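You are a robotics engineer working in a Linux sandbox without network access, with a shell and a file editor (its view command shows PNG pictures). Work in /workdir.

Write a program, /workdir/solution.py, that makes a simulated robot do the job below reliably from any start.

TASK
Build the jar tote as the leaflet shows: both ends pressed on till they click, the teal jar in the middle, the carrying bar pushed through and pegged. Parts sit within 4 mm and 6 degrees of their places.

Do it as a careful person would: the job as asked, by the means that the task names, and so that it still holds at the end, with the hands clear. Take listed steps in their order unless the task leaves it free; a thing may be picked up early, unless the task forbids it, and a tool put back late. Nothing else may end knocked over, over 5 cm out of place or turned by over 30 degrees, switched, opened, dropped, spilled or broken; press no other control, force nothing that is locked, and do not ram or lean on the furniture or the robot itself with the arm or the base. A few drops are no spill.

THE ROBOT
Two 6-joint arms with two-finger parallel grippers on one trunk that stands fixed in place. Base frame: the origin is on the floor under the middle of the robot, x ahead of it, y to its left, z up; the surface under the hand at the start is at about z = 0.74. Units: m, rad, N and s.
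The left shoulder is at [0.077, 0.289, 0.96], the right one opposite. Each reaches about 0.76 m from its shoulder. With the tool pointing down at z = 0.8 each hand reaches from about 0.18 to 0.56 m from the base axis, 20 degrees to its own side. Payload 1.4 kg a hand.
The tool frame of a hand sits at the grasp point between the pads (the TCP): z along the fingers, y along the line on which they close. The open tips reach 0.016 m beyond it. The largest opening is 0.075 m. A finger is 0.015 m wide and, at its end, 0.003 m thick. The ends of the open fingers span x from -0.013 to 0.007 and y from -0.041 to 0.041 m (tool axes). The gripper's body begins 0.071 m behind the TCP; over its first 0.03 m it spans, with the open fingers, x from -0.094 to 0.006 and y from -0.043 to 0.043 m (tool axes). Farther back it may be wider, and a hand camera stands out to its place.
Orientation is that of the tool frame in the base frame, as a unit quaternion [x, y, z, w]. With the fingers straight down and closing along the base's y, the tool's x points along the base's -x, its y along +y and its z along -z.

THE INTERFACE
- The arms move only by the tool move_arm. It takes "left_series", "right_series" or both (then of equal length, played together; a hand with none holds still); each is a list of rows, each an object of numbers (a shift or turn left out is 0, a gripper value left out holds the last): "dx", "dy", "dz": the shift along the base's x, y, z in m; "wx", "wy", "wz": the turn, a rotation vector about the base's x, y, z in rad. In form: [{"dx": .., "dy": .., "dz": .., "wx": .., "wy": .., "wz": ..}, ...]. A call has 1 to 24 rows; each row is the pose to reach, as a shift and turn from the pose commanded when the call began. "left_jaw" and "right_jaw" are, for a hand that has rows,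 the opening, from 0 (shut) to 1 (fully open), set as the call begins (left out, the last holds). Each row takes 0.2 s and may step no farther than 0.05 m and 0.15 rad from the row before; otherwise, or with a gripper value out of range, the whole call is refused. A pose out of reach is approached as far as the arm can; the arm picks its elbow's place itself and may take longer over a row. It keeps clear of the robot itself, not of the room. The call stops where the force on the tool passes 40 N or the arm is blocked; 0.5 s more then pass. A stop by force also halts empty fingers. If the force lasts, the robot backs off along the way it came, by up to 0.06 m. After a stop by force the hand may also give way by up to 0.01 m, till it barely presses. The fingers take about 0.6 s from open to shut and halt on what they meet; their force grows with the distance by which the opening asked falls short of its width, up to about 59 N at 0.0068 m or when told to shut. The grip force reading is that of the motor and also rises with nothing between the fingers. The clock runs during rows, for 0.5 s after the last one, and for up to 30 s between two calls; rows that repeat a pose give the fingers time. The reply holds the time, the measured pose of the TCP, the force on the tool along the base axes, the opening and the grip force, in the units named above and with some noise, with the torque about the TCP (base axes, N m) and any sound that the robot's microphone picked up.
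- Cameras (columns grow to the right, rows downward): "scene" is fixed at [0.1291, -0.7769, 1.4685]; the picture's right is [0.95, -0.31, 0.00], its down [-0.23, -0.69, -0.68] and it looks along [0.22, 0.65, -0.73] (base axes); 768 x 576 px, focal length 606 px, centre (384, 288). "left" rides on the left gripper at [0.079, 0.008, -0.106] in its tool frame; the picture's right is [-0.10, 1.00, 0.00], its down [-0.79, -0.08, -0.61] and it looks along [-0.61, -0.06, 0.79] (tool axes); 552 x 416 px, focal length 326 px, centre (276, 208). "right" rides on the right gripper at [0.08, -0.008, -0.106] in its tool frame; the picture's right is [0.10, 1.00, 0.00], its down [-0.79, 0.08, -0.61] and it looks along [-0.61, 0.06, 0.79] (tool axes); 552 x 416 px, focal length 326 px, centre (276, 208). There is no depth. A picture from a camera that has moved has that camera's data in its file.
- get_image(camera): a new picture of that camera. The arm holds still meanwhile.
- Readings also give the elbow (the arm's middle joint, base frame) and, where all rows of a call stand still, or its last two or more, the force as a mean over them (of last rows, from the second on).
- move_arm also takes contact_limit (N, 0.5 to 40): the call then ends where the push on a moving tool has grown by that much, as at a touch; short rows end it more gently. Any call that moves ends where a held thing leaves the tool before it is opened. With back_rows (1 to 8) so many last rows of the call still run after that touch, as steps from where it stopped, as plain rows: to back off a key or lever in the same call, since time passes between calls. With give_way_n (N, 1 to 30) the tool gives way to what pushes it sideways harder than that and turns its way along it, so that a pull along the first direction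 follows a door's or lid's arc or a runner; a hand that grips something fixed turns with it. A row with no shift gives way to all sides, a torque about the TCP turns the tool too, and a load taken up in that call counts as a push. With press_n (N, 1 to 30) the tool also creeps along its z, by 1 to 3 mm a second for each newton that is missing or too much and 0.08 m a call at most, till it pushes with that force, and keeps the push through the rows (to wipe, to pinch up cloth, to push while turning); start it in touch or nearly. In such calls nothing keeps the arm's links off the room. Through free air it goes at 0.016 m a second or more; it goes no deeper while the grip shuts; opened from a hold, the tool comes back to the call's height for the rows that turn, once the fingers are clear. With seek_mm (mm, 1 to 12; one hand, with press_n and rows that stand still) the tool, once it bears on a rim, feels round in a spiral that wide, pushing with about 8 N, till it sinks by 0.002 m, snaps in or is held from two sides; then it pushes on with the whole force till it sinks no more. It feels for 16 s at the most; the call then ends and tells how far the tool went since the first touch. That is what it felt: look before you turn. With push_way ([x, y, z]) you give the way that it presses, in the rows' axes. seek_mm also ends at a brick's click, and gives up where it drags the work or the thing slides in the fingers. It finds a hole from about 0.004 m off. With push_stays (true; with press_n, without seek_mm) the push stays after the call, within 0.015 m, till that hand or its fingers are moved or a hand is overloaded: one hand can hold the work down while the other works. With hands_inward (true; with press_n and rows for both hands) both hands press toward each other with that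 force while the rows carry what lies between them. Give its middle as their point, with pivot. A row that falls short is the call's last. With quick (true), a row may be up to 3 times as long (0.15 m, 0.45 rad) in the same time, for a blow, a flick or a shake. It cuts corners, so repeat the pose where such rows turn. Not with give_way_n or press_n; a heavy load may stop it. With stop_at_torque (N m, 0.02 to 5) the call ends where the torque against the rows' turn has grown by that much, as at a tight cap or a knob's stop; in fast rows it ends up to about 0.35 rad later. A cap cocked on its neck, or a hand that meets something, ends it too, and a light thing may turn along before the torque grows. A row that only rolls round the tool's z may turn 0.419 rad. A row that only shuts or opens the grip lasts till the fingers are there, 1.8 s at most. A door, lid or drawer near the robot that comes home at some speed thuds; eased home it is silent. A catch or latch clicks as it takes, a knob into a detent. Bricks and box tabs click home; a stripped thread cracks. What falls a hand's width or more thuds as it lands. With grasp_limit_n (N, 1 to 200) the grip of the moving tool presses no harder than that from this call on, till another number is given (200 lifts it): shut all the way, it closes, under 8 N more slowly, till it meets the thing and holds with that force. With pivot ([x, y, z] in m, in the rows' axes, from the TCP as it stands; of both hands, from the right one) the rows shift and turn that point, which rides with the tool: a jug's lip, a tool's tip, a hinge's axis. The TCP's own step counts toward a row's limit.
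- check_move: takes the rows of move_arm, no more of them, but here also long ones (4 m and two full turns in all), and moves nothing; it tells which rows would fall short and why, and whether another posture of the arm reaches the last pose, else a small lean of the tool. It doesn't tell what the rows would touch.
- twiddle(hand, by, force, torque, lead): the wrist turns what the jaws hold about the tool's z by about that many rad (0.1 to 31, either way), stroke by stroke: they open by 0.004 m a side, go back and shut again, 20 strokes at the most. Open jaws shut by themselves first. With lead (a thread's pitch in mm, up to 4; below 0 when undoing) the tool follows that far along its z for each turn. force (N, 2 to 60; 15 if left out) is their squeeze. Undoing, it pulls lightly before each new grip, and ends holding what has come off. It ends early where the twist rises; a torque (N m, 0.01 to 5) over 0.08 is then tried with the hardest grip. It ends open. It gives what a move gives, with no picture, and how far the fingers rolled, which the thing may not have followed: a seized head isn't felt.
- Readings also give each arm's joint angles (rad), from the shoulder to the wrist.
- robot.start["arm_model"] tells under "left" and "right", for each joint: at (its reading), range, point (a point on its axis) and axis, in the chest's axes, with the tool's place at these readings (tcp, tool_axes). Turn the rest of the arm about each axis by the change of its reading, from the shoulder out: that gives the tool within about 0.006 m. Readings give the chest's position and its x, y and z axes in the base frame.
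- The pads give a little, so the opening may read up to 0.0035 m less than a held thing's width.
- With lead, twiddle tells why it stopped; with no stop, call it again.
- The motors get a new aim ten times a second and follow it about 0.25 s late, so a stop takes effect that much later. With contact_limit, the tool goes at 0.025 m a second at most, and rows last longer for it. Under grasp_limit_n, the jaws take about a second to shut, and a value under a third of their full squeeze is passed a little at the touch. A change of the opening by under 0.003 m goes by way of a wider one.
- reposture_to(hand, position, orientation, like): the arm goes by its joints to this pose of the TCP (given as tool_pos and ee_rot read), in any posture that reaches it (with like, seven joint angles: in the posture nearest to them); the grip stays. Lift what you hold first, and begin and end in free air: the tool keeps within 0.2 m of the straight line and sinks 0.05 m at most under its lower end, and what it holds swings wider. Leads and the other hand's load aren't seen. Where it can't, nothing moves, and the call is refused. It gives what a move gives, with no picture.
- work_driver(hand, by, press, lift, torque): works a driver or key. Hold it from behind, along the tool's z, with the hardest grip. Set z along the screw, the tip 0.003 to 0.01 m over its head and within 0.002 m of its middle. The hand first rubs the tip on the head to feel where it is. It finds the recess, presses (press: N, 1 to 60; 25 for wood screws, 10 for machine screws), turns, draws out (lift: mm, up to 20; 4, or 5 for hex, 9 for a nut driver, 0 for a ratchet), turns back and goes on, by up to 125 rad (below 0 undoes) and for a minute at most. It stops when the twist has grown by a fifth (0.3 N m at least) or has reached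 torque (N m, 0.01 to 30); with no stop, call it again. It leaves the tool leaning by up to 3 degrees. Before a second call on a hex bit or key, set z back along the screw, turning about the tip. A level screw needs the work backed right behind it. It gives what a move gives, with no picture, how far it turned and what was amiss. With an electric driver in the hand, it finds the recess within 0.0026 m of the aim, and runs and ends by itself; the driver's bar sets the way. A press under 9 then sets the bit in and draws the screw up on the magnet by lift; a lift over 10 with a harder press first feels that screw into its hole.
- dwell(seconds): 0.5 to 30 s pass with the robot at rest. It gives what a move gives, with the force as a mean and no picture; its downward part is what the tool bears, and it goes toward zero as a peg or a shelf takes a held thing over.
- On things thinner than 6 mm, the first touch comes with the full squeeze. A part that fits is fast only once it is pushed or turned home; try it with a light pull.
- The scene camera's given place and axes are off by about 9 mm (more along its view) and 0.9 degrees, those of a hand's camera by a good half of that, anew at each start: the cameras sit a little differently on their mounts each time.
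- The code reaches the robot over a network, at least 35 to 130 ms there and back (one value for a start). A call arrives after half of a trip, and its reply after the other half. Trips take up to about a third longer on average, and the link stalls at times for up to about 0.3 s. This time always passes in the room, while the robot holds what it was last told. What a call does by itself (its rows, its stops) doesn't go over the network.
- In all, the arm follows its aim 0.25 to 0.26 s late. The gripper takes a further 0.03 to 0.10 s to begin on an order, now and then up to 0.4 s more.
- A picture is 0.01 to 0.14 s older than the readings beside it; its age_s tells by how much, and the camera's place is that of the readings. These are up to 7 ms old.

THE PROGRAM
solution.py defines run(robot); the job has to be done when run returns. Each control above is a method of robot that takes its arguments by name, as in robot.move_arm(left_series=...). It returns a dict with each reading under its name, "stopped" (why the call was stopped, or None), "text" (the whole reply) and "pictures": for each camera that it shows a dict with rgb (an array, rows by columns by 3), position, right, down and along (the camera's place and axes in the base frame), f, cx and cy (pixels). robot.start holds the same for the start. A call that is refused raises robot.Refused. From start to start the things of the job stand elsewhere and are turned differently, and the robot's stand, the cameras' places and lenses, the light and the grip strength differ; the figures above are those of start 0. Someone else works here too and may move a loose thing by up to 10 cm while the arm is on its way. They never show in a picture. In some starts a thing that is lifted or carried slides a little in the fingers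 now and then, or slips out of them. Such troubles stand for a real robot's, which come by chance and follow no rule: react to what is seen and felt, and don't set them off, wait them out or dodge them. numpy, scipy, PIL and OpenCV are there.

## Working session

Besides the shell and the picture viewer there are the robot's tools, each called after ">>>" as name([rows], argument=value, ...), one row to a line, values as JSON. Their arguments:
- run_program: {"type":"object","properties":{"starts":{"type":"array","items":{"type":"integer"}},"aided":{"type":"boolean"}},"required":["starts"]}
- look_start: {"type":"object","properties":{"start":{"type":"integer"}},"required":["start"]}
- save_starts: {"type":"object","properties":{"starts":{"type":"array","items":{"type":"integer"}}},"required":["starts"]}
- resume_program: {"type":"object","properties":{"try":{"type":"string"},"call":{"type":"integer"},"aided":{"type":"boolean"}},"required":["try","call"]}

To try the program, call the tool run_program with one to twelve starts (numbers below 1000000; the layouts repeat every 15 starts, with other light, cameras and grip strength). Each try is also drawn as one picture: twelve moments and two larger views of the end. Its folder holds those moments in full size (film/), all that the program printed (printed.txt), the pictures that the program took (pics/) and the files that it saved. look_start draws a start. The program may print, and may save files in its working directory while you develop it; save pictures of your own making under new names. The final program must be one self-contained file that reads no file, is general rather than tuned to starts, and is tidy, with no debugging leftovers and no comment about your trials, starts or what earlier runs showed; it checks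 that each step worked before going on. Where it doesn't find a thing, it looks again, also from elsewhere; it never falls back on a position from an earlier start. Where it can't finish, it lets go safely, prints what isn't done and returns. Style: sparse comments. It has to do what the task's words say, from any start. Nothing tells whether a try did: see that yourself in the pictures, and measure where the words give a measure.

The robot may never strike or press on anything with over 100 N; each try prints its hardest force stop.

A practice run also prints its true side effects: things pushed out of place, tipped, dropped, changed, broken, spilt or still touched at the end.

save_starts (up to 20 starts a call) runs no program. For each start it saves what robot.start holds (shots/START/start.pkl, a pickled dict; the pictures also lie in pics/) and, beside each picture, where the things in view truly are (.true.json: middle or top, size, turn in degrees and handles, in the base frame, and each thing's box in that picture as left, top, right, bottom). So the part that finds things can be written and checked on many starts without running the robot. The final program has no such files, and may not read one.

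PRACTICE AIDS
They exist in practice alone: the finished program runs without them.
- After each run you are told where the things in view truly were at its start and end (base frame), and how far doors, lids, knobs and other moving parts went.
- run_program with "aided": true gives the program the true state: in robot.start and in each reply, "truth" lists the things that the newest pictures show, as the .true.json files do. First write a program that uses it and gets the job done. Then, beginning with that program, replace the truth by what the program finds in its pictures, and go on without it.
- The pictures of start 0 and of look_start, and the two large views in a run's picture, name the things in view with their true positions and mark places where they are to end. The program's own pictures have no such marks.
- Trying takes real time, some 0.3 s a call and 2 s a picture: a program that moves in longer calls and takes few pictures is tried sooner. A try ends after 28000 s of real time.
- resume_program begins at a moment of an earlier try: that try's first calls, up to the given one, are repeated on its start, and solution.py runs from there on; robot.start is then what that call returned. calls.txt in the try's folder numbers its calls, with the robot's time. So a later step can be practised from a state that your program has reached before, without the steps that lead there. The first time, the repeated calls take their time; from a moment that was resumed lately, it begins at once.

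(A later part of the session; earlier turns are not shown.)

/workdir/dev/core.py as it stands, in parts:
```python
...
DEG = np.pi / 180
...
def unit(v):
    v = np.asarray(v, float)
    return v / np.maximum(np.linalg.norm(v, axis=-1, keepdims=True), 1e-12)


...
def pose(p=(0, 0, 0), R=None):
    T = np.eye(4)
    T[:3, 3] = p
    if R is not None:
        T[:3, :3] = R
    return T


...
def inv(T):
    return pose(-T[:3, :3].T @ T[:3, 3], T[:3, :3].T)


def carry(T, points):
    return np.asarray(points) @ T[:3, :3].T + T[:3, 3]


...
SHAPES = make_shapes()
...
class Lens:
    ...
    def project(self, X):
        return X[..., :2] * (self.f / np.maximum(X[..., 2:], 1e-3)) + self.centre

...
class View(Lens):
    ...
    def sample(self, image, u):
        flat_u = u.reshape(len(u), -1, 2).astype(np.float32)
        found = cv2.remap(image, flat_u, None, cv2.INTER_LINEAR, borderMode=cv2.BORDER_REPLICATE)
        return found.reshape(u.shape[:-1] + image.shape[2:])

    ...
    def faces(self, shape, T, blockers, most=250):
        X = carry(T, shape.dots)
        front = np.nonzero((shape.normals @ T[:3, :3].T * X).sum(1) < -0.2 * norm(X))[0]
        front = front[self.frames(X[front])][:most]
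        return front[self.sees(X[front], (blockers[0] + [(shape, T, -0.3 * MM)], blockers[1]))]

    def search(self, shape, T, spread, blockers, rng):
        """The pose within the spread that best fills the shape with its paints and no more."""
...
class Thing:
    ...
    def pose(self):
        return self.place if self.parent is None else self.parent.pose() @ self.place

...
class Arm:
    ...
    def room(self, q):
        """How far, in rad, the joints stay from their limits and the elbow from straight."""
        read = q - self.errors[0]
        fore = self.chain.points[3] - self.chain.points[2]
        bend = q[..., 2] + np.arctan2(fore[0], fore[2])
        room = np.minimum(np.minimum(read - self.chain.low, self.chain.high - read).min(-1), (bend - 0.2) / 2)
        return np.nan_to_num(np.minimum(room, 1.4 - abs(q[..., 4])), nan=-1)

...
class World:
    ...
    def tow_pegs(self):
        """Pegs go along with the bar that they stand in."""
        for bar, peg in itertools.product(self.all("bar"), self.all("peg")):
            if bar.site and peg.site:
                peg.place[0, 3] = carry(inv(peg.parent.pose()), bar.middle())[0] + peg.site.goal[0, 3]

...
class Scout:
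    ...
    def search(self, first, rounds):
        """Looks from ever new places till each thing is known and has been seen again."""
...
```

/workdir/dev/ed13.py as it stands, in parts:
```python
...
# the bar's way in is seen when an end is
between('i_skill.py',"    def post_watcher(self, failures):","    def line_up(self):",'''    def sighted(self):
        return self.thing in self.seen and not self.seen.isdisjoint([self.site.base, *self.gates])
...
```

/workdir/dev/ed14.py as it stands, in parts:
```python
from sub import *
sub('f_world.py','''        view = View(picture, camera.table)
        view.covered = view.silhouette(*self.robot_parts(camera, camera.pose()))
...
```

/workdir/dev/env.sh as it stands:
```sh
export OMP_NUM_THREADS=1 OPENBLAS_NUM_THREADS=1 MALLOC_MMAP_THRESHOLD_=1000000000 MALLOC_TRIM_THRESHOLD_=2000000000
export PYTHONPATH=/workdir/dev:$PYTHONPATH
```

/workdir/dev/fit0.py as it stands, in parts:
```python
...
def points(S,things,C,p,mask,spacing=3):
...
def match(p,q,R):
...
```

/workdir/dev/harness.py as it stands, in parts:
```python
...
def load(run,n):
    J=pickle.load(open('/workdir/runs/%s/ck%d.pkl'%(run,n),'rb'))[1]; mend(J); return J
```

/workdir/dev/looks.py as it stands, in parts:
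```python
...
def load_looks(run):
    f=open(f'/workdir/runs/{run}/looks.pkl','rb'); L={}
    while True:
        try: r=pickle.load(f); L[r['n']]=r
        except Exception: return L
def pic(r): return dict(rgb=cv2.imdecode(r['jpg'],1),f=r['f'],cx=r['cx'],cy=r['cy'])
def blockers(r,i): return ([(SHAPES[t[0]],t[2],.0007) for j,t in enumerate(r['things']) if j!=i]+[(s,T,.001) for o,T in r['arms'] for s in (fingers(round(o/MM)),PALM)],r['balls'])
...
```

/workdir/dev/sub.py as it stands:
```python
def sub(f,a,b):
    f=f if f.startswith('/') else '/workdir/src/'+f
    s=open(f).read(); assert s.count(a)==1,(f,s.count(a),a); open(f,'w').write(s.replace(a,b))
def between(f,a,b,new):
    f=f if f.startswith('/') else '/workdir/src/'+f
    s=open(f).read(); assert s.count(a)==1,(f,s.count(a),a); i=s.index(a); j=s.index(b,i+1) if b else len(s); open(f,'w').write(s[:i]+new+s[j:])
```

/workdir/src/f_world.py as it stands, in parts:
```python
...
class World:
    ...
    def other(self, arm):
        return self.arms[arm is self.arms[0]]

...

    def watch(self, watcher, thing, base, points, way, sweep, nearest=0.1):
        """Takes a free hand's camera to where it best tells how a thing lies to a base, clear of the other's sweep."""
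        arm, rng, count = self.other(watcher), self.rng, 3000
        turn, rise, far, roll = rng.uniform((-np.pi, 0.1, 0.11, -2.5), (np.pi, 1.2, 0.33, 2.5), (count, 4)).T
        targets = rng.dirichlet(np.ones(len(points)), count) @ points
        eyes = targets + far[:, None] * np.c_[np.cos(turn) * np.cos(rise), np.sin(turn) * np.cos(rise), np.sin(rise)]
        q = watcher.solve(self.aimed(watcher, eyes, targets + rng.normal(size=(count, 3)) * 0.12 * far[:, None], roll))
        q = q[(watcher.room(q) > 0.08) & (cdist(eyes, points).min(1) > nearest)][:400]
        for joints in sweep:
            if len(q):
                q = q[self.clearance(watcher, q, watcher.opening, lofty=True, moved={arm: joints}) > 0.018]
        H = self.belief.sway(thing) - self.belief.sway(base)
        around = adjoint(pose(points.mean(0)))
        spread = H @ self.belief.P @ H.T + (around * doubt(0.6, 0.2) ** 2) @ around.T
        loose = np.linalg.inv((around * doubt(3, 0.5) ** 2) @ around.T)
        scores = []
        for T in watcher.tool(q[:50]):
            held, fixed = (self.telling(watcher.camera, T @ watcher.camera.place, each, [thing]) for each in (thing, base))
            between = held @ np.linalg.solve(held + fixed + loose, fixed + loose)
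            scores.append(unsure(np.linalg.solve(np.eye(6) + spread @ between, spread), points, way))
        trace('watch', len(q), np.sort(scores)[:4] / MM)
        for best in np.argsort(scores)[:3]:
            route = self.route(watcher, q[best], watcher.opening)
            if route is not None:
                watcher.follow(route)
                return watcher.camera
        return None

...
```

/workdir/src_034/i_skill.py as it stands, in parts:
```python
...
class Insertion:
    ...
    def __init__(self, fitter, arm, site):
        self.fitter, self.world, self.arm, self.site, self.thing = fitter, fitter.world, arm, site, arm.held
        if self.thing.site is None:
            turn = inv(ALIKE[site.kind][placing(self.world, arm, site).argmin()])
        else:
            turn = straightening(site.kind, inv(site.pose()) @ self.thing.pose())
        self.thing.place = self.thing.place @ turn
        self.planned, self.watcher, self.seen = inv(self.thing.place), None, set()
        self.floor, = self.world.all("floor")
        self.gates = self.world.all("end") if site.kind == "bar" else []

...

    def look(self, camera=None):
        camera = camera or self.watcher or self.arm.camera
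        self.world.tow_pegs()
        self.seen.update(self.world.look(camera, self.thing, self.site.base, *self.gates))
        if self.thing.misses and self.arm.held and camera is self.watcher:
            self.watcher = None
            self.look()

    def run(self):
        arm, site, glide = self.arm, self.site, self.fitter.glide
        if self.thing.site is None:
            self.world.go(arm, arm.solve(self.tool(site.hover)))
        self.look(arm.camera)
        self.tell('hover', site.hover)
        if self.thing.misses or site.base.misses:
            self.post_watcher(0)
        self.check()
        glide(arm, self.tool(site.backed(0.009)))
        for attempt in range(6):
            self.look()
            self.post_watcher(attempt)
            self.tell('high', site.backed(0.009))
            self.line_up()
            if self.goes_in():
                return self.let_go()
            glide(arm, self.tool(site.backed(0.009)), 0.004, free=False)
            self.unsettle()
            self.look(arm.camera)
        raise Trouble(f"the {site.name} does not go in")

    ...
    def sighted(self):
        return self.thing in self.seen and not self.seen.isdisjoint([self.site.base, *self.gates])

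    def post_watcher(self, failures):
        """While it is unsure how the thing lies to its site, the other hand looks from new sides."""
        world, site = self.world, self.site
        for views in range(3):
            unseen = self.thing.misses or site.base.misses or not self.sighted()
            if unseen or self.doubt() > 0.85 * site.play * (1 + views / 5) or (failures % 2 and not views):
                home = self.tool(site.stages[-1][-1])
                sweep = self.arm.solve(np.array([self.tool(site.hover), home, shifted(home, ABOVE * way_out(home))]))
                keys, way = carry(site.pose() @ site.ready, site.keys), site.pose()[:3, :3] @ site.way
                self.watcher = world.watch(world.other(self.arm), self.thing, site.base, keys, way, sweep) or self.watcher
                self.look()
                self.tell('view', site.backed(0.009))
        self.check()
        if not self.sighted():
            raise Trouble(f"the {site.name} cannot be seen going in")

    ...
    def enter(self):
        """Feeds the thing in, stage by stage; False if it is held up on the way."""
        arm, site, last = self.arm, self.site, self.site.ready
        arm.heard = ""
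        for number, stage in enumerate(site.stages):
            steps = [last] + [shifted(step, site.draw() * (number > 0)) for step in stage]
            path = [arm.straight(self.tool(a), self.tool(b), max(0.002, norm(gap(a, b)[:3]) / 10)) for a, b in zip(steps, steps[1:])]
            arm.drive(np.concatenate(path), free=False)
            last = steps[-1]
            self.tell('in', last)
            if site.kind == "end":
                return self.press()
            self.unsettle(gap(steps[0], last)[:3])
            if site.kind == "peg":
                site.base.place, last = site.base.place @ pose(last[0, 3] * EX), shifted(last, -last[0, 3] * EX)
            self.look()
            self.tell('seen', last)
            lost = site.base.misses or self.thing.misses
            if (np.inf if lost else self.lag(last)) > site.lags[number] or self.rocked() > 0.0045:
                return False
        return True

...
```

```bash
cd /workdir/dev; . ./env.sh; awk -F'[][ ]' '$2>=298 && $2<=346' ../runs/035_start232/live.txt | cut -c1-200 | grep -v near | head -70; python - <<'E'
from looks import *
L=load_looks('035_start232')
for n,r in L.items():
    if 290<n<372:
        print(n,r['cam'],[np.round(t['middle'],3).tolist() for t in r['truth'] or [] if 'floor' in t['name'] or 'end' in t['name']])
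E
python looks.py 035_start232 560 $(python -c "
from looks import *
print(*[n for n in load_looks('035_start232') if 325<n<361][-9:])")
```

```text
[298 t573 c60] width 0.0148
[300 t575 c60] look right flo+0.95/0.8/334 bar+*1.04/0.7/134
[300 t575 c60] hold [ 0.3 -0.   0.8 -0.  -0.2  0. ]
[300 t575 c60] == checkpoint 18
[300 t575 c60] holes 4 [0.01 0.   1.  ]
[301 t579 c60]    >> stopped in row 13 (right hand): the held thing left the tool; the commanded pose is now the measured one {'stopped in row 13 (right hand)': 'the held thing left the tool; the comm
[301 t579 c60] TROUBLE the right arm was stopped: stopped in row 13 (right hand): the held thing left the tool; the commanded pose is now the measured one
[301 t579 c60] == checkpoint 19
[301 t579 c60] lost bar [ 0.4  -0.19  0.89]
[303 t583 c60] look right flo+0.97/0.7/448 sla+*0.92/0.9/51 sla+*0.95/0.9/82 peg+0.96/0.6/31 sta+1.00/0.9/42 sla+*1.02/0.9/62 sla+*0.99/0.8/15 blo+0.88/0.9/14
[303 t583 c61] found bar [ 0.47 -0.14  0.75] [-0.  1.  0.] 1.03 0.93 130 merit 0.11 0
[303 t583 c62] watch 146 [0.67 0.68 0.69 0.73]
[306 t591 c63] look right flo+*0.94/0.8/609 bar+*0.94/0.8/208
[306 t591 c63] verified bar 1 0 0.3643 [ 0.47 -0.14  0.75] [-0.  1. -0.]
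[306 t591 c63] holes -3 [-0.  1. -0.]
[306 t591 c63] plan bar's first end 2.552 right [30.  0.  2.] [ 0.  0. -1.] tip 0
[309 t598 c63] look right flo+0.86/0.6/333 bar+*1.03/0.9/197
[309 t598 c63] confirm [-0.76 -0.   -0.09]
[311 t600 c63] look right flo+0.86/0.9/281 bar+*1.01/1.0/197
[311 t600 c63] confirm [-0.61  0.33  0.07]
[313 t604 c63] at grasp [-0.1 -0.6  0.6  0.1  0.3 -0.1]
[314 t606 c63] width 0.0153
[316 t608 c64] look right flo+0.89/0.8/286 bar+*1.03/0.8/146
[316 t608 c64] hold [-0.1 -0.1  0.5 -0.  -0.2  0.1]
[316 t608 c64] == checkpoint 20
[316 t608 c64] holes 4 [0. 0. 1.]
[319 t617 c64] look right flo?* end?* end?* bar+*1.01/0.6/144
[319 t617 c64]    hover [[0.8, 2.3, -2.3]] tilt [-0.5 -0.5 -0.1] sd 2.13 [np.float64(-0.0), np.float64(-0.0)] F [ 1.3 -0.8  0.4]
[321 t619 c64] look right flo?* end?* end?* bar+*1.01/0.6/144
[321 t619 c65] watch 88 [0.65 0.67 0.67 0.7 ]
[324 t628 c65] look left flo+*0.79/0.5/428 end+*0.99/0.8/149 end+*0.90/0.5/24 bar+*0.74/0.8/21
[324 t628 c65]    view [[0.1, 2.1, -2.3]] tilt [-0.  -0.4  0.2] sd 0.62 [np.float64(-0.1), np.float64(0.0)] F [-1.8 -0.3 -2.9]
[324 t628 c66] watch 105 [0.63 0.63 0.65 0.67]
[327 t638 c66] look left flo+*0.76/0.6/146 end+*0.98/0.9/153 end?* bar+*0.93/0.8/47
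[327 t638 c66]    view [[-0.2, 1.9, -2.4]] tilt [ 0.  -0.2  0.2] sd 0.53 [np.float64(-0.1), np.float64(0.0)] F [-1.8 -0.3 -2.9]
[327 t638 c66]    high [[-0.2, 1.9, -2.4]] tilt [ 0.  -0.2  0.2] sd 0.53 [np.float64(-0.1), np.float64(0.0)] F [-1.8 -0.3 -2.9]
[329 t640 c67] look left flo+*0.79/0.6/147 end+*0.98/0.9/153 end?* bar+*0.91/0.8/51
[329 t640 c67]    seen [[1.0, 0.0, -0.3]] tilt [-0.3 -0.1 -0.1] sd 0.54 [np.float64(-0.1), np.float64(0.0)] F [-1.9 -0.8 -2.4]
[330 t643 c67]    in [[-4.5, 0.9, -1.3]] tilt [-0.3  0.5 -0.1] sd 0.59 [np.float64(-0.1), np.float64(0.0)] F [ 2.6 -3.6  0. ]
[331 t643 c67] look left flo+*0.77/0.6/148 end+*0.99/0.9/143 end?* bar+*0.88/0.8/42
[331 t643 c67]    seen [[-4.3, 1.2, -1.4]] tilt [-0.2  0.5 -0.1] sd 0.57 [np.float64(-0.2), np.float64(0.0)] F [ 2.6 -3.6  0. ]
[333 t645 c67] look right flo?* end?* end?* bar+*1.02/0.6/148
[334 t645 c67] look left flo+*0.78/0.6/145 end+*0.99/0.9/154 end?* bar+*0.89/0.9/51
[334 t645 c68] watch 95 [0.5  0.54 0.55 0.6 ]
[337 t655 c69] look left flo+*0.79/0.4/273 end+*0.95/0.9/126 end+*0.91/1.0/173 bar-*0.48/0.5/21
[338 t655 c69] look right flo?* end?* end?* bar+*1.02/0.7/148
[338 t655 c69]    view [[0.5, 1.1, -1.1]] tilt [ 0.2  0.1 -0.3] sd 0.54 [np.float64(-0.2), np.float64(0.5)] F [-2.4  1.6 -0.6]
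[338 t655 c69]    high [[0.5, 1.1, -1.1]] tilt [ 0.2  0.1 -0.3] sd 0.54 [np.float64(-0.2), np.float64(0.5)] F [-2.4  1.6 -0.6]
[344 t663 c69] look right flo?* end?* end?* bar+*1.03/0.7/148
[344 t663 c69]    seen [[0.8, -1.5, 0.0]] tilt [-0.2  0.1  0.1] sd 0.84 [np.float64(-0.2), np.float64(0.5)] F [ 0.4 -0.1 -1. ]Traceback (most recent call last):
  File "<stdin>", line 5, in <module>
KeyError: 'middle'
```

View /workdir/dev/m1.png

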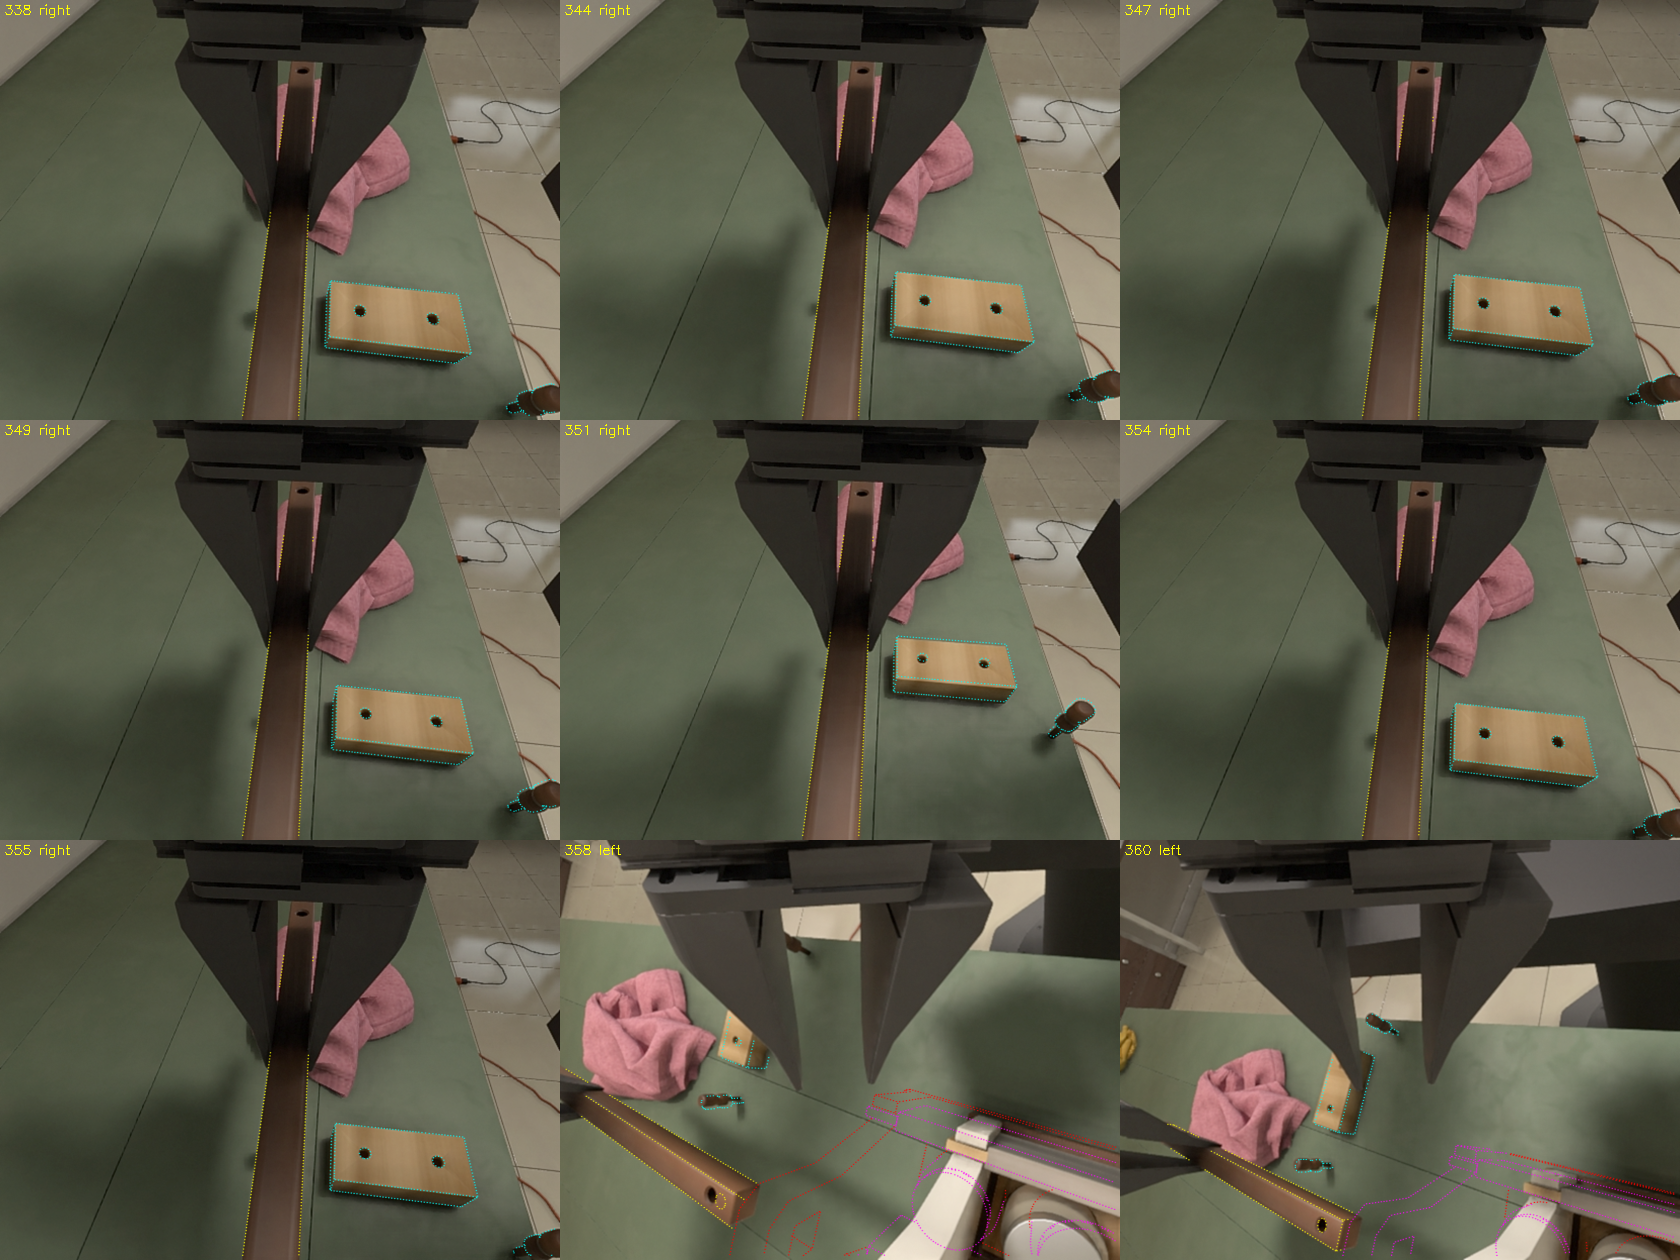

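```bash
cd /workdir/dev; . ./env.sh; cat > t_blind.py <<'E'
import glob,re,collections,sys
C=collections.Counter(); ex=collections.defaultdict(list)
for f in sorted(sum([glob.glob('/workdir/runs/%s_*/live.txt'%r) for r in sys.argv[1:]],[])):
    site=None; last=None; prev=None
    for l in open(f):
        w=l.split('] ',1)[1] if '] ' in l else ''
        if w.startswith('plan '): site=re.match(r"plan ([a-z' ]+?) [\d.inf]+",w).group(1)
        if w.startswith('look '): last=w
        m=re.match(r'\s+(seen|high|in|near|view|hover) ',w)
        if m:
            if m.group(1) in('seen','high'):
                base='bar' if site=='peg' else 'flo'
                ok=re.search(base+r'\+\*',last) or ('bar' in site and re.search(r'end\+\*',last))
                key=(site,m.group(1)+'/'+str(prev if m.group(1)=='seen' else ''))
                C[key+(bool(ok),)]+=1
                if not ok: ex[key].append(f.split('/')[3][-3:]+':'+l.split()[0][1:])
            prev=m.group(1)
for k in sorted({k[:2] for k in C}): print(k,C[k+(True,)],C[k+(False,)],ex[k][:10])
E
python t_blind.py 033 034 035
```

```text
('bar', 'high/') 42 0 []
('bar', 'seen/in') 72 0 []
('bar', 'seen/near') 54 0 []
("bar's", 'high/') 35 3 ['219:381', '219:413', '232:338']
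("bar's", 'seen/in') 96 6 ['219:394', '219:425', '232:349', '232:351', '232:415', '232:417']
("bar's", 'seen/near') 54 5 ['219:387', '219:392', '219:423', '232:344', '232:347']
('end', 'high/') 59 0 []
('end', 'seen/near') 84 0 []
('jar', 'high/') 59 0 []
('jar', 'seen/in') 58 1 ['232:224']
('jar', 'seen/near') 62 0 []
('lower slat', 'high/') 60 0 []
('lower slat', 'seen/in') 175 2 ['208:114', '232:109']
('lower slat', 'seen/near') 67 0 []
('peg', 'high/') 81 0 []
('peg', 'seen/in') 204 1 ['210:402']
('peg', 'seen/near') 146 0 []
('teal jar', 'high/') 30 0 []
('teal jar', 'seen/in') 29 1 ['222:238']
('teal jar', 'seen/near') 32 0 []
('upper slat', 'high/') 58 0 []
('upper slat', 'seen/in') 174 0 []
('upper slat', 'seen/near') 70 0 []
```

```bash
cd /workdir/dev; . ./env.sh; cat > ed15.py <<'E'
from sub import *
between('i_skill.py','    def look(self, camera=None):','    def run(self):','''    def look(self, camera=None):
        """Where the watching hand misses the thing, the holding one looks too, and takes over if it sees the site."""
        camera, marks = camera or self.watcher or self.arm.camera, {self.site.base, *self.gates}
        self.world.tow_pegs()
        seen = self.world.look(camera, self.thing, *marks)
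        if self.thing.misses and self.arm.held and camera is self.watcher:
            own = self.world.look(self.arm.camera, self.thing, *marks)
            self.watcher = camera if marks.isdisjoint(own) else None
            seen += own
        self.seen.update(seen)
        self.blind = marks.isdisjoint(seen)

''')
sub('i_skill.py','self.planned, self.watcher, self.seen = inv(self.thing.place), None, set()','self.planned, self.watcher, self.seen, self.blind = inv(self.thing.place), None, set(), True')
sub('i_skill.py','return self.thing in self.seen and not self.seen.isdisjoint([self.site.base, *self.gates])','return self.thing in self.seen and not self.blind')
sub('i_skill.py','lost = site.base.misses or self.thing.misses\n','lost = site.base.misses or self.thing.misses or (self.gates and self.blind)\n')
E
python ed15.py; python build.py; awk -F'[][ ]' '$2>=372 && $2<=430' ../runs/034_start219/live.txt | cut -c1-170 | grep -v near | head -80
```

```text
2606 lines
[374 t713 c79] look left flo+*0.80/0.4/37 bar-*0.74/0.2/39 end+*0.82/0.9/172 end?*
[375 t713 c80] look right flo?* bar+*1.01/0.9/144 end?* end?*
[375 t713 c80]    view [[-0.4, 1.6, -0.4]] tilt [0.5 0.2 0.2] sd 3.12 [np.float64(0.1), np.float64(0.1)] F [-2.4 -1.2 -1.4]
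[375 t713 c80] watch 133 [0.62 0.85 0.86 0.92]
[377 t718 c80] look left flo+*0.92/0.6/192 bar?*0.72/0.0/21 end+*0.74/0.9/167 end?*
[377 t718 c80]    view [[-0.4, 1.5, -0.4]] tilt [0.5 0.2 0.2] sd 3.12 [np.float64(0.1), np.float64(0.1)] F [-2.4 -1.2 -1.4]
[377 t718 c81] watch 114 [0.57 0.82 0.87 0.89]
[380 t726 c82] look left flo+*0.76/0.5/20 bar-*0.76/0.2/44 end+*0.96/0.9/140 end?*
[381 t726 c82] look right flo?* bar+*1.03/0.9/146 end?* end?*
[381 t726 c82]    view [[0.1, 1.6, -0.0]] tilt [0.5 0.3 0.2] sd 3.06 [np.float64(0.1), np.float64(0.1)] F [-2.4 -1.2 -1.4]
[381 t726 c82]    high [[0.1, 1.6, -0.0]] tilt [0.5 0.3 0.2] sd 3.06 [np.float64(0.1), np.float64(0.1)] F [-2.4 -1.2 -1.4]
[387 t734 c82] look right flo?* bar+*1.03/0.9/146 end?* end?*
[387 t734 c82]    seen [[-0.3, 1.1, 0.0]] tilt [0.1 0.1 0.1] sd 3.01 [np.float64(0.1), np.float64(0.1)] F [-3.1 -1.5 -0.9]
[392 t740 c82] look right flo?* bar+*1.02/0.9/148 end?* end?*
[392 t740 c82]    seen [[0.4, 0.4, 0.0]] tilt [-0.   0.  -0.1] sd 2.96 [np.float64(0.1), np.float64(0.1)] F [-2.1 -1.3 -1.4]
[393 t743 c82]    in [[-4.1, 0.2, -1.1]] tilt [ 0.4  0.6 -0.3] sd 2.97 [np.float64(0.1), np.float64(0.1)] F [-4.2 -3.7 -0.1]
[394 t743 c82] look right flo?* bar+*1.01/0.9/148 end?* end?*
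[394 t743 c82]    seen [[-4.4, 1.1, -1.3]] tilt [ 0.4  0.7 -0.2] sd 2.93 [np.float64(0.1), np.float64(0.1)] F [-4.2 -3.7 -0.1]
[396 t746 c82] look right flo?* bar+*1.02/0.9/147 end?* end?*
[397 t746 c82] look right flo?* bar+*1.02/0.9/147 end?* end?*
[397 t746 c83] watch 120 [1.45 1.47 1.48 1.49]
[400 t755 c83] look left flo?* bar+*0.81/0.5/25 end+*0.91/1.0/89 end?*
[400 t755 c83]    view [[0.4, -0.7, -1.1]] tilt [ 0.2  0.1 -0.2] sd 0.60 [np.float64(-1.1), np.float64(0.1)] F [ 1.5  0.8 -0.3]
[400 t755 c83]    high [[0.4, -0.7, -1.1]] tilt [ 0.2  0.1 -0.2] sd 0.60 [np.float64(-1.1), np.float64(0.1)] F [ 1.5  0.8 -0.3]
[402 t757 c84] look left flo?* bar+*0.82/0.5/21 end+*0.89/1.0/87 end?*
[402 t757 c84]    seen [[-0.2, -0.2, -0.2]] tilt [ 0.  -0.1  0.1] sd 0.53 [np.float64(-1.2), np.float64(0.1)] F [-0.1 -0.1 -1.4]
[403 t759 c84]    in [[-2.4, 1.6, -0.8]] tilt [-0.3  0.5  0.3] sd 0.65 [np.float64(-1.2), np.float64(0.1)] F [-2.6 -1.9  0. ]
[404 t759 c84] look left flo?* bar+*0.83/0.5/17 end+*0.86/1.0/87 end?*
[404 t759 c84]    seen [[-2.0, 1.5, -0.6]] tilt [-0.3  0.4  0.4] sd 0.64 [np.float64(-1.7), np.float64(0.1)] F [-2.6 -1.9  0. ]
[405 t763 c84]    in [[-2.7, 0.4, -3.0]] tilt [-0.   0.7 -0.2] sd 1.21 [np.float64(-1.7), np.float64(0.1)] F [-2.4 -0.9 -1. ]
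[406 t763 c84] look left flo?* bar?*0.69/0.1/29 end+*0.88/1.0/74 end?*
[406 t763 c84]    seen [[-4.9, 0.5, -3.1]] tilt [-0.   0.7 -0. ] sd 1.21 [np.float64(-1.5), np.float64(0.1)] F [-2.4 -0.9 -1. ]
[409 t770 c84] look right flo?* bar+*0.98/0.9/145 end?* end?*
[410 t770 c84] look left flo?* bar+*0.58/0.5/24 end+*0.80/1.0/89 end?*
[410 t770 c85] watch 103 [0.71 0.72 0.72 0.73]
[412 t775 c85] look left flo+*0.84/0.6/41 bar-*0.75/0.0/41 end+*0.79/0.9/133 end?*
[413 t775 c85] look right flo?* bar+*0.99/0.9/153 end?* end?*
[413 t775 c85]    view [[-4.1, -0.3, -1.3]] tilt [-0.   0.3 -0.1] sd 0.54 [np.float64(0.1), np.float64(0.1)] F [ 1.4  0.4 -0.8]
[413 t775 c85]    high [[-4.1, -0.3, -1.3]] tilt [-0.   0.3 -0.1] sd 0.54 [np.float64(0.1), np.float64(0.1)] F [ 1.4  0.4 -0.8]
[423 t790 c85] look right flo?* bar+*1.00/0.9/152 end?* end?*
[423 t790 c85]    seen [[0.2, 1.1, 0.1]] tilt [-0. -0.  0.] sd 1.15 [np.float64(0.1), np.float64(0.1)] F [-0.9 -0.7 -1.4]
[424 t793 c85]    in [[-2.5, 0.8, -2.4]] tilt [ 0.2  0.2 -0.2] sd 1.20 [np.float64(0.1), np.float64(0.1)] F [-2.1 -1.  -1.7]
[425 t793 c85] look right flo?* bar+*1.01/0.9/152 end?* end?*
[425 t793 c85]    seen [[-2.6, 1.0, -2.4]] tilt [ 0.1  0.3 -0.2] sd 1.67 [np.float64(0.1), np.float64(0.1)] F [-2.1 -1.  -1.7]
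[426 t797 c85]    in [[-1.8, 0.8, -1.8]] tilt [0.2 0.1 0.1] sd 1.61 [np.float64(0.1), np.float64(0.1)] F [-1.8 -1.1 -1.2]
[427 t797 c86] look right flo+*0.92/0.5/20 bar+*1.02/0.9/145 end?* end?*
[427 t797 c86]    seen [[-2.0, 1.0, -1.5]] tilt [ 0.2  0.1 -0.1] sd 1.14 [np.float64(0.1), np.float64(0.1)] F [-1.8 -1.1 -1.2]
[428 t800 c86]    in [[-0.7, -0.5, -1.0]] tilt [ 0.2  0.1 -0.1] sd 1.71 [np.float64(0.1), np.float64(0.1)] F [-3.2 -0.7 -1.4]
[429 t800 c86] look right flo+*0.97/0.7/107 bar+*1.00/0.8/153 end+*0.97/0.8/59 end?*
[429 t800 c86]    seen [[0.1, -0.4, -1.7]] tilt [ 0.1  0.2 -0.1] sd 0.85 [np.float64(-0.5), np.float64(0.1)] F [-3.2 -0.7 -1.4]
```

```bash
cd /workdir/dev; . ./env.sh; python looks.py 034_start219 560 374 380 412 374p 380p 412p; python - <<'E'
from looks import *
from harness import load
L=load_looks('034_start219'); J=load('034_start219',90) if 0 else None
import glob
ck=sorted(int(f.split('ck')[-1][:-4]) for f in glob.glob('/workdir/runs/034_start219/ck*.pkl'))[0]; w=load('034_start219',ck).world
for n in (374,377,380,406,412):
    r=L[n]; v=View(pic(r),w.arms[0].camera.table); i=[k for k,t in enumerate(r['things']) if t[0]=='bar'][0]; T=r['things'][i][2]; s=SHAPES['bar']
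    f=v.faces(s,T,blockers(r,i)); t=v.sample(v.tones,v.project(carry(T,s.dots[f]))); print(n,len(f),np.percentile(t,[20,50,80],axis=0).round(2).tolist())
E
```

```text
374 51 [[0.28, -0.15, -0.58], [0.32, 0.03, -0.14], [0.37, 0.11, 0.53]]
377 81 [[0.28, 0.07, 0.32], [0.28, 0.11, 0.56], [0.28, 0.11, 0.56]]
380 208 [[0.33, -0.09, -0.57], [0.36, 0.02, -0.31], [0.39, 0.12, -0.03]]
406 19 [[0.35, -0.19, -0.72], [0.37, -0.01, -0.55], [0.38, 0.07, -0.26]]
412 154 [[0.28, 0.08, 0.28], [0.29, 0.11, 0.39], [0.3, 0.11, 0.55]]
```

View /workdir/dev/m1.png

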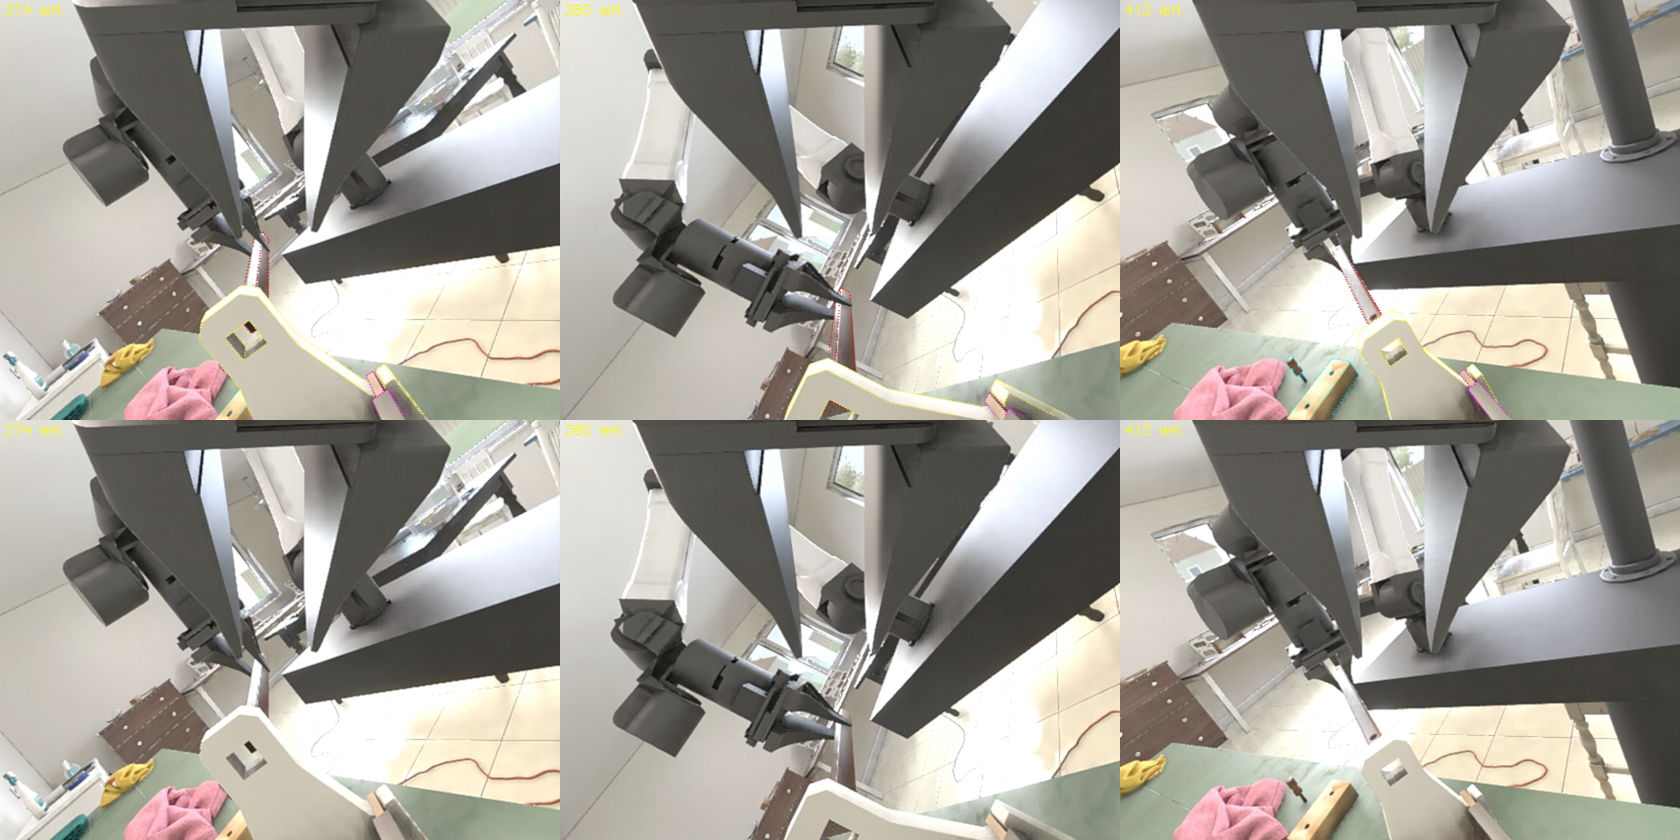

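```bash
cd /workdir/dev; . ./env.sh; cat > ed16.py <<'E'
from sub import *
sub('f_world.py','''    def watch(self, watcher, thing, base, points, way, sweep, nearest=0.1):
        """Takes a free hand's camera to where it best tells how a thing lies to a base, clear of the other's sweep."""
''','''    def watch(self, watcher, thing, base, points, way, sweep, nearest=0.1, spoilt=()):
        """Takes a free hand's camera to where it best tells how a thing lies to a base.

        It stays clear of the other arm's sweep, and of the sides where views were spoilt, as by glare.
        """
''')
sub('f_world.py','''        q = q[(watcher.room(q) > 0.08) & (cdist(eyes, points).min(1) > nearest)][:400]
''','''        alike = unit(eyes - targets) @ unit(np.reshape(spoilt, (-1, 3)) - points.mean(0)).T > np.cos(25 * DEG)
        q = q[(watcher.room(q) > 0.08) & (cdist(eyes, points).min(1) > nearest) & ~alike.any(1)][:400]
''')
sub('i_skill.py','''        if self.thing.misses and self.arm.held and camera is self.watcher:
''','''        if camera is self.watcher and self.thing not in seen:
            self.spoilt = self.spoilt[-2:] + [camera.pose()[:3, 3]]
        if self.thing.misses and self.arm.held and camera is self.watcher:
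''')
sub('i_skill.py','self.planned, self.watcher, self.seen, self.blind = inv(self.thing.place), None, set(), True\n','self.planned, self.watcher, self.spoilt = inv(self.thing.place), None, []\n        self.seen, self.blind = set(), True\n')
sub('i_skill.py','''                self.watcher = world.watch(world.other(self.arm), self.thing, site.base, keys, way, sweep) or self.watcher
''','''                camera = world.watch(world.other(self.arm), self.thing, site.base, keys, way, sweep, spoilt=self.spoilt)
                self.watcher = camera or self.watcher
''')
E
python ed16.py; python build.py; for r in 229 234 233 230; do echo == $r; n=$(grep TROUBLE ../runs/035_start$r/live.txt | grep "not where" | head -1 | awk -F'[][ ]' '{print $2}'); awk -F'[][ ]' -v n=$n '$2>=n-8 && $2<=n+14' ../runs/035_start$r/live.txt | cut -c1-170 | grep -v "near\|holes\|watch\|checkpoint"; done
```

```text
2614 lines
== 229
[383 t749 c82] look left flo?* bar+*0.96/0.8/113 end?* end+*1.01/0.9/53
[384 t749 c82] look right flo+*0.61/0.8/69 bar+*0.87/0.6/72 end?* end+*0.96/0.9/201
[384 t749 c82] left [ 1.7  0.9 -0.3 -0.2  7.3 -0.6] 0 True
[384 t749 c82] plan bar 0.7834 right [-75.   0.   2.] [ 0.5   0.   -0.87] tip 0
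[389 t764 c83]    wide bar 0.86 160 -> 0.98 155 [-1.4  2.9 17.5  2.   0.   0.3]
[389 t764 c83] look right flo+0.88/0.6/404 bar+*0.98/0.8/155
[389 t764 c83] confirm [-13.03  -0.02  11.81]
[390 t765 c83] TROUBLE the bar is not where it was
[390 t765 c83] plan bar 1.099 right [-75.   0.   2.] [ 0.5   0.   -0.87] tip 0
[392 t768 c83] look right flo+0.90/0.6/381 bar+*0.99/0.8/155
[392 t768 c83] confirm [ 0.09 -0.37 -1.41]
[394 t771 c83] look right flo+0.88/0.8/437 bar+*0.97/0.6/173
[394 t771 c83] confirm [ 0.01 -0.64 -0.11]
[395 t773 c83] at grasp [-0.6 -0.2  0.3 -0.1  0.1  0.3]
[396 t775 c83] width 0.0152
[397 t775 c83] look right flo+0.87/0.6/396 bar+*0.93/0.6/164
[397 t775 c83] hold [ 0.   0.2  0.2 -0.1 -0.4 -0.1]
[398 t775 c84] look right flo+*0.86/0.6/271 bar+*0.95/0.6/166 end?* end+*0.93/0.8/93
[398 t775 c84]    hover [[-20.9, -3.8, 16.4]] tilt [ 0.2 -8.4 -1.4] sd 0.35 [np.float64(0.0), np.float64(-0.4)] F [-0.1  0.7  1.1]
[401 t782 c84] look right flo+*0.87/0.6/181 bar+*0.96/0.4/99 end+*0.91/0.9/145 end+*0.98/0.6/37
[401 t782 c84]    high [[0.6, -1.2, -1.0]] tilt [ 0.1 -0.7 -0.2] sd 0.33 [np.float64(-0.2), np.float64(-0.4)] F [ 2.   0.9 -0.5]
[403 t785 c84] look right flo+*0.89/0.7/87 bar+*0.95/0.4/58 end+*0.91/0.9/161 end+*1.00/0.6/37
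[403 t785 c84]    seen [[0.9, -0.8, -0.8]] tilt [-0.3 -0.3 -0. ] sd 0.35 [np.float64(-0.2), np.float64(-0.5)] F [ 2.3  2.4 -0.3]
== 234
[280 t530 c54] look right flo+*0.89/0.7/644 bar+0.88/0.9/55 jar?*
[282 t536 c55] look right flo+*0.92/0.7/779 jar+*0.89/0.5/76
[282 t536 c55] left [-0.2 -1.   0.  -0.1  0.   0. ] 0 True
[282 t536 c59] plan bar's first end 6.915 right [60.  0.  2.] [ 0.  0. -1.] tip 0
[285 t547 c59] look right flo+0.63/0.7/65 bar+*1.04/0.9/178
[285 t547 c59] confirm [ 0.55 -0.82  0.18]
[287 t550 c59] look right flo+0.82/0.7/23 bar-*0.06/0.0/195
[287 t550 c59] confirm [1.57 0.96 0.03]
[288 t552 c59] TROUBLE the bar is not where it was
[288 t552 c59] lost bar [ 0.45 -0.25  0.75]
[290 t557 c60] look right flo+0.97/0.6/378 sla+*0.95/0.4/18 sla+*1.01/0.7/50 sla+*1.01/0.8/43 sla+*1.02/0.8/54 sta+0.86/0.9/69
[292 t560 c60] look right flo+0.94/0.5/418 sla+*0.85/0.5/25 sla?* sla+*1.02/0.7/53 sla+*1.01/0.8/124 sta+0.91/0.9/97
[294 t565 c61] look right flo+0.98/0.6/203 sla?* sla+*1.01/0.8/40 sla+*1.02/0.8/16 sla+*1.01/0.8/21 sta+0.95/0.8/50 peg+0.91/0.2/14 blo+0.95/0.7/97
[294 t565 c62] found bar [ 0.42 -0.3   0.75] [-0.  1. -0.] 0.87 0.65 131 merit 0.09 0
[297 t573 c63] look right flo+*0.95/0.7/379 blo+0.96/0.9/143 bar+*0.89/0.8/208
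[297 t573 c63] verified bar 1 0 0.375 [ 0.42 -0.3   0.75] [0. 1. 0.]
[297 t573 c63] plan bar's first end 3.679 right [-45.   0.   2.] [ 0.26  0.   -0.97] tip 0
[299 t578 c64] look right flo+0.93/0.7/322 blo+1.01/0.8/105 bar+*1.02/0.8/193
[299 t578 c64] confirm [ 0.3  -0.08 -0.61]
[301 t580 c64] look right flo+0.95/0.7/197 blo+0.98/0.7/110 bar+*1.00/0.8/193
[301 t580 c64] confirm [ 0.36 -0.21 -0.55]
== 233
[211 t395 c40] look right flo+*0.97/0.6/346 sla+*0.96/0.7/68
[211 t395 c40]    seen [[-0.8, -0.4, 0.9], [-0.8, -0.4, -0.5]] tilt [ 0.1 -0.4  0. ] sd 0.59  F [-0.2 -0.5  0.6]
[215 t401 c41] look right flo+*0.98/0.6/477 sla+*1.00/1.0/101
[215 t401 c41] left [-1.  -0.2  0.  -0.4 -0.  -0. ] 0 True
[215 t401 c42] plan jar 1.686 right [ 0.  0. 56.] [ 0.64  0.   -0.77] tip 0
[218 t412 c42] look right bar+0.98/0.8/62 jar-*0.00/0.0/140
[218 t412 c42] confirm [ 1.29  0.52 -0.12]
[219 t413 c42] TROUBLE the jar is not where it was
[219 t413 c42] lost jar [ 0.51 -0.33  0.77]
[226 t427 c45] found jar [ 0.46 -0.42  0.77] [0. 0. 1.] 1.00 0.88 80 merit 0.12 0
[229 t435 c46] look right flo+*0.86/0.8/462 bar+0.96/0.8/137 jar+0.98/0.9/61 jar+*0.99/0.9/114
[229 t435 c46] verified jar 1 0 0.3505 [ 0.46 -0.42  0.77] [0. 0. 1.]
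[229 t435 c47] plan jar 2.658 right [ 0.  0. 56.] [ 0.64  0.   -0.77] tip 0
[233 t447 c47] look right tea+0.90/0.6/119 jar+*0.91/0.8/144 blo+0.92/0.7/91 jar+0.85/0.8/83
[233 t447 c47] confirm [ 0.89  0.69 -0.63]
== 230
[364 t688 c68] look left flo+*0.92/0.9/144 bar+*0.83/0.7/124 end+*0.89/1.0/144 end+*0.96/0.8/84
[364 t688 c68] left [-0.4  0.2 -0.9  0.   0.   0.1] 0 True
[364 t688 c68] plan peg 1.392 left [-3.06  0.   47.57] [ 0.77  0.   -0.64] tip 0
[367 t695 c69] look left flo+0.76/0.8/271 peg+*0.83/0.4/84 peg+0.89/0.6/84
[367 t695 c69] confirm [-1.3   0.38 -0.19]
[369 t697 c69] look left flo+0.76/0.5/290 peg-*0.75/0.2/89 peg+0.76/0.5/84
[369 t697 c69] confirm [-0.44  0.06  0.02]
[370 t700 c69] TROUBLE the peg is not where it was
[370 t700 c69] lost peg [ 0.33 -0.1   0.77]
[375 t713 c70] found peg [ 0.33 -0.1   0.77] [ 0. -0.  1.] 0.94 0.63 29 merit 0.11 0
[377 t719 c71] look right flo+*0.90/0.8/630 peg+*0.94/0.7/77
[377 t719 c71] verified peg 1 0 0.2775 [ 0.33 -0.1   0.77] [ 0. -0.  1.]
[377 t719 c72] plan peg 1.632 left [-3.46  0.   47.  ] [ 0.87  0.   -0.5 ] tip 0
[382 t733 c72] look left peg+*0.90/0.6/85 peg+0.82/0.6/60
[382 t733 c72] confirm [-1.36  0.56 -0.16]
[384 t735 c72] look left peg+*0.84/0.5/93 peg+0.80/0.4/129
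[384 t735 c72] confirm [-0.35  0.65  0.94]
```

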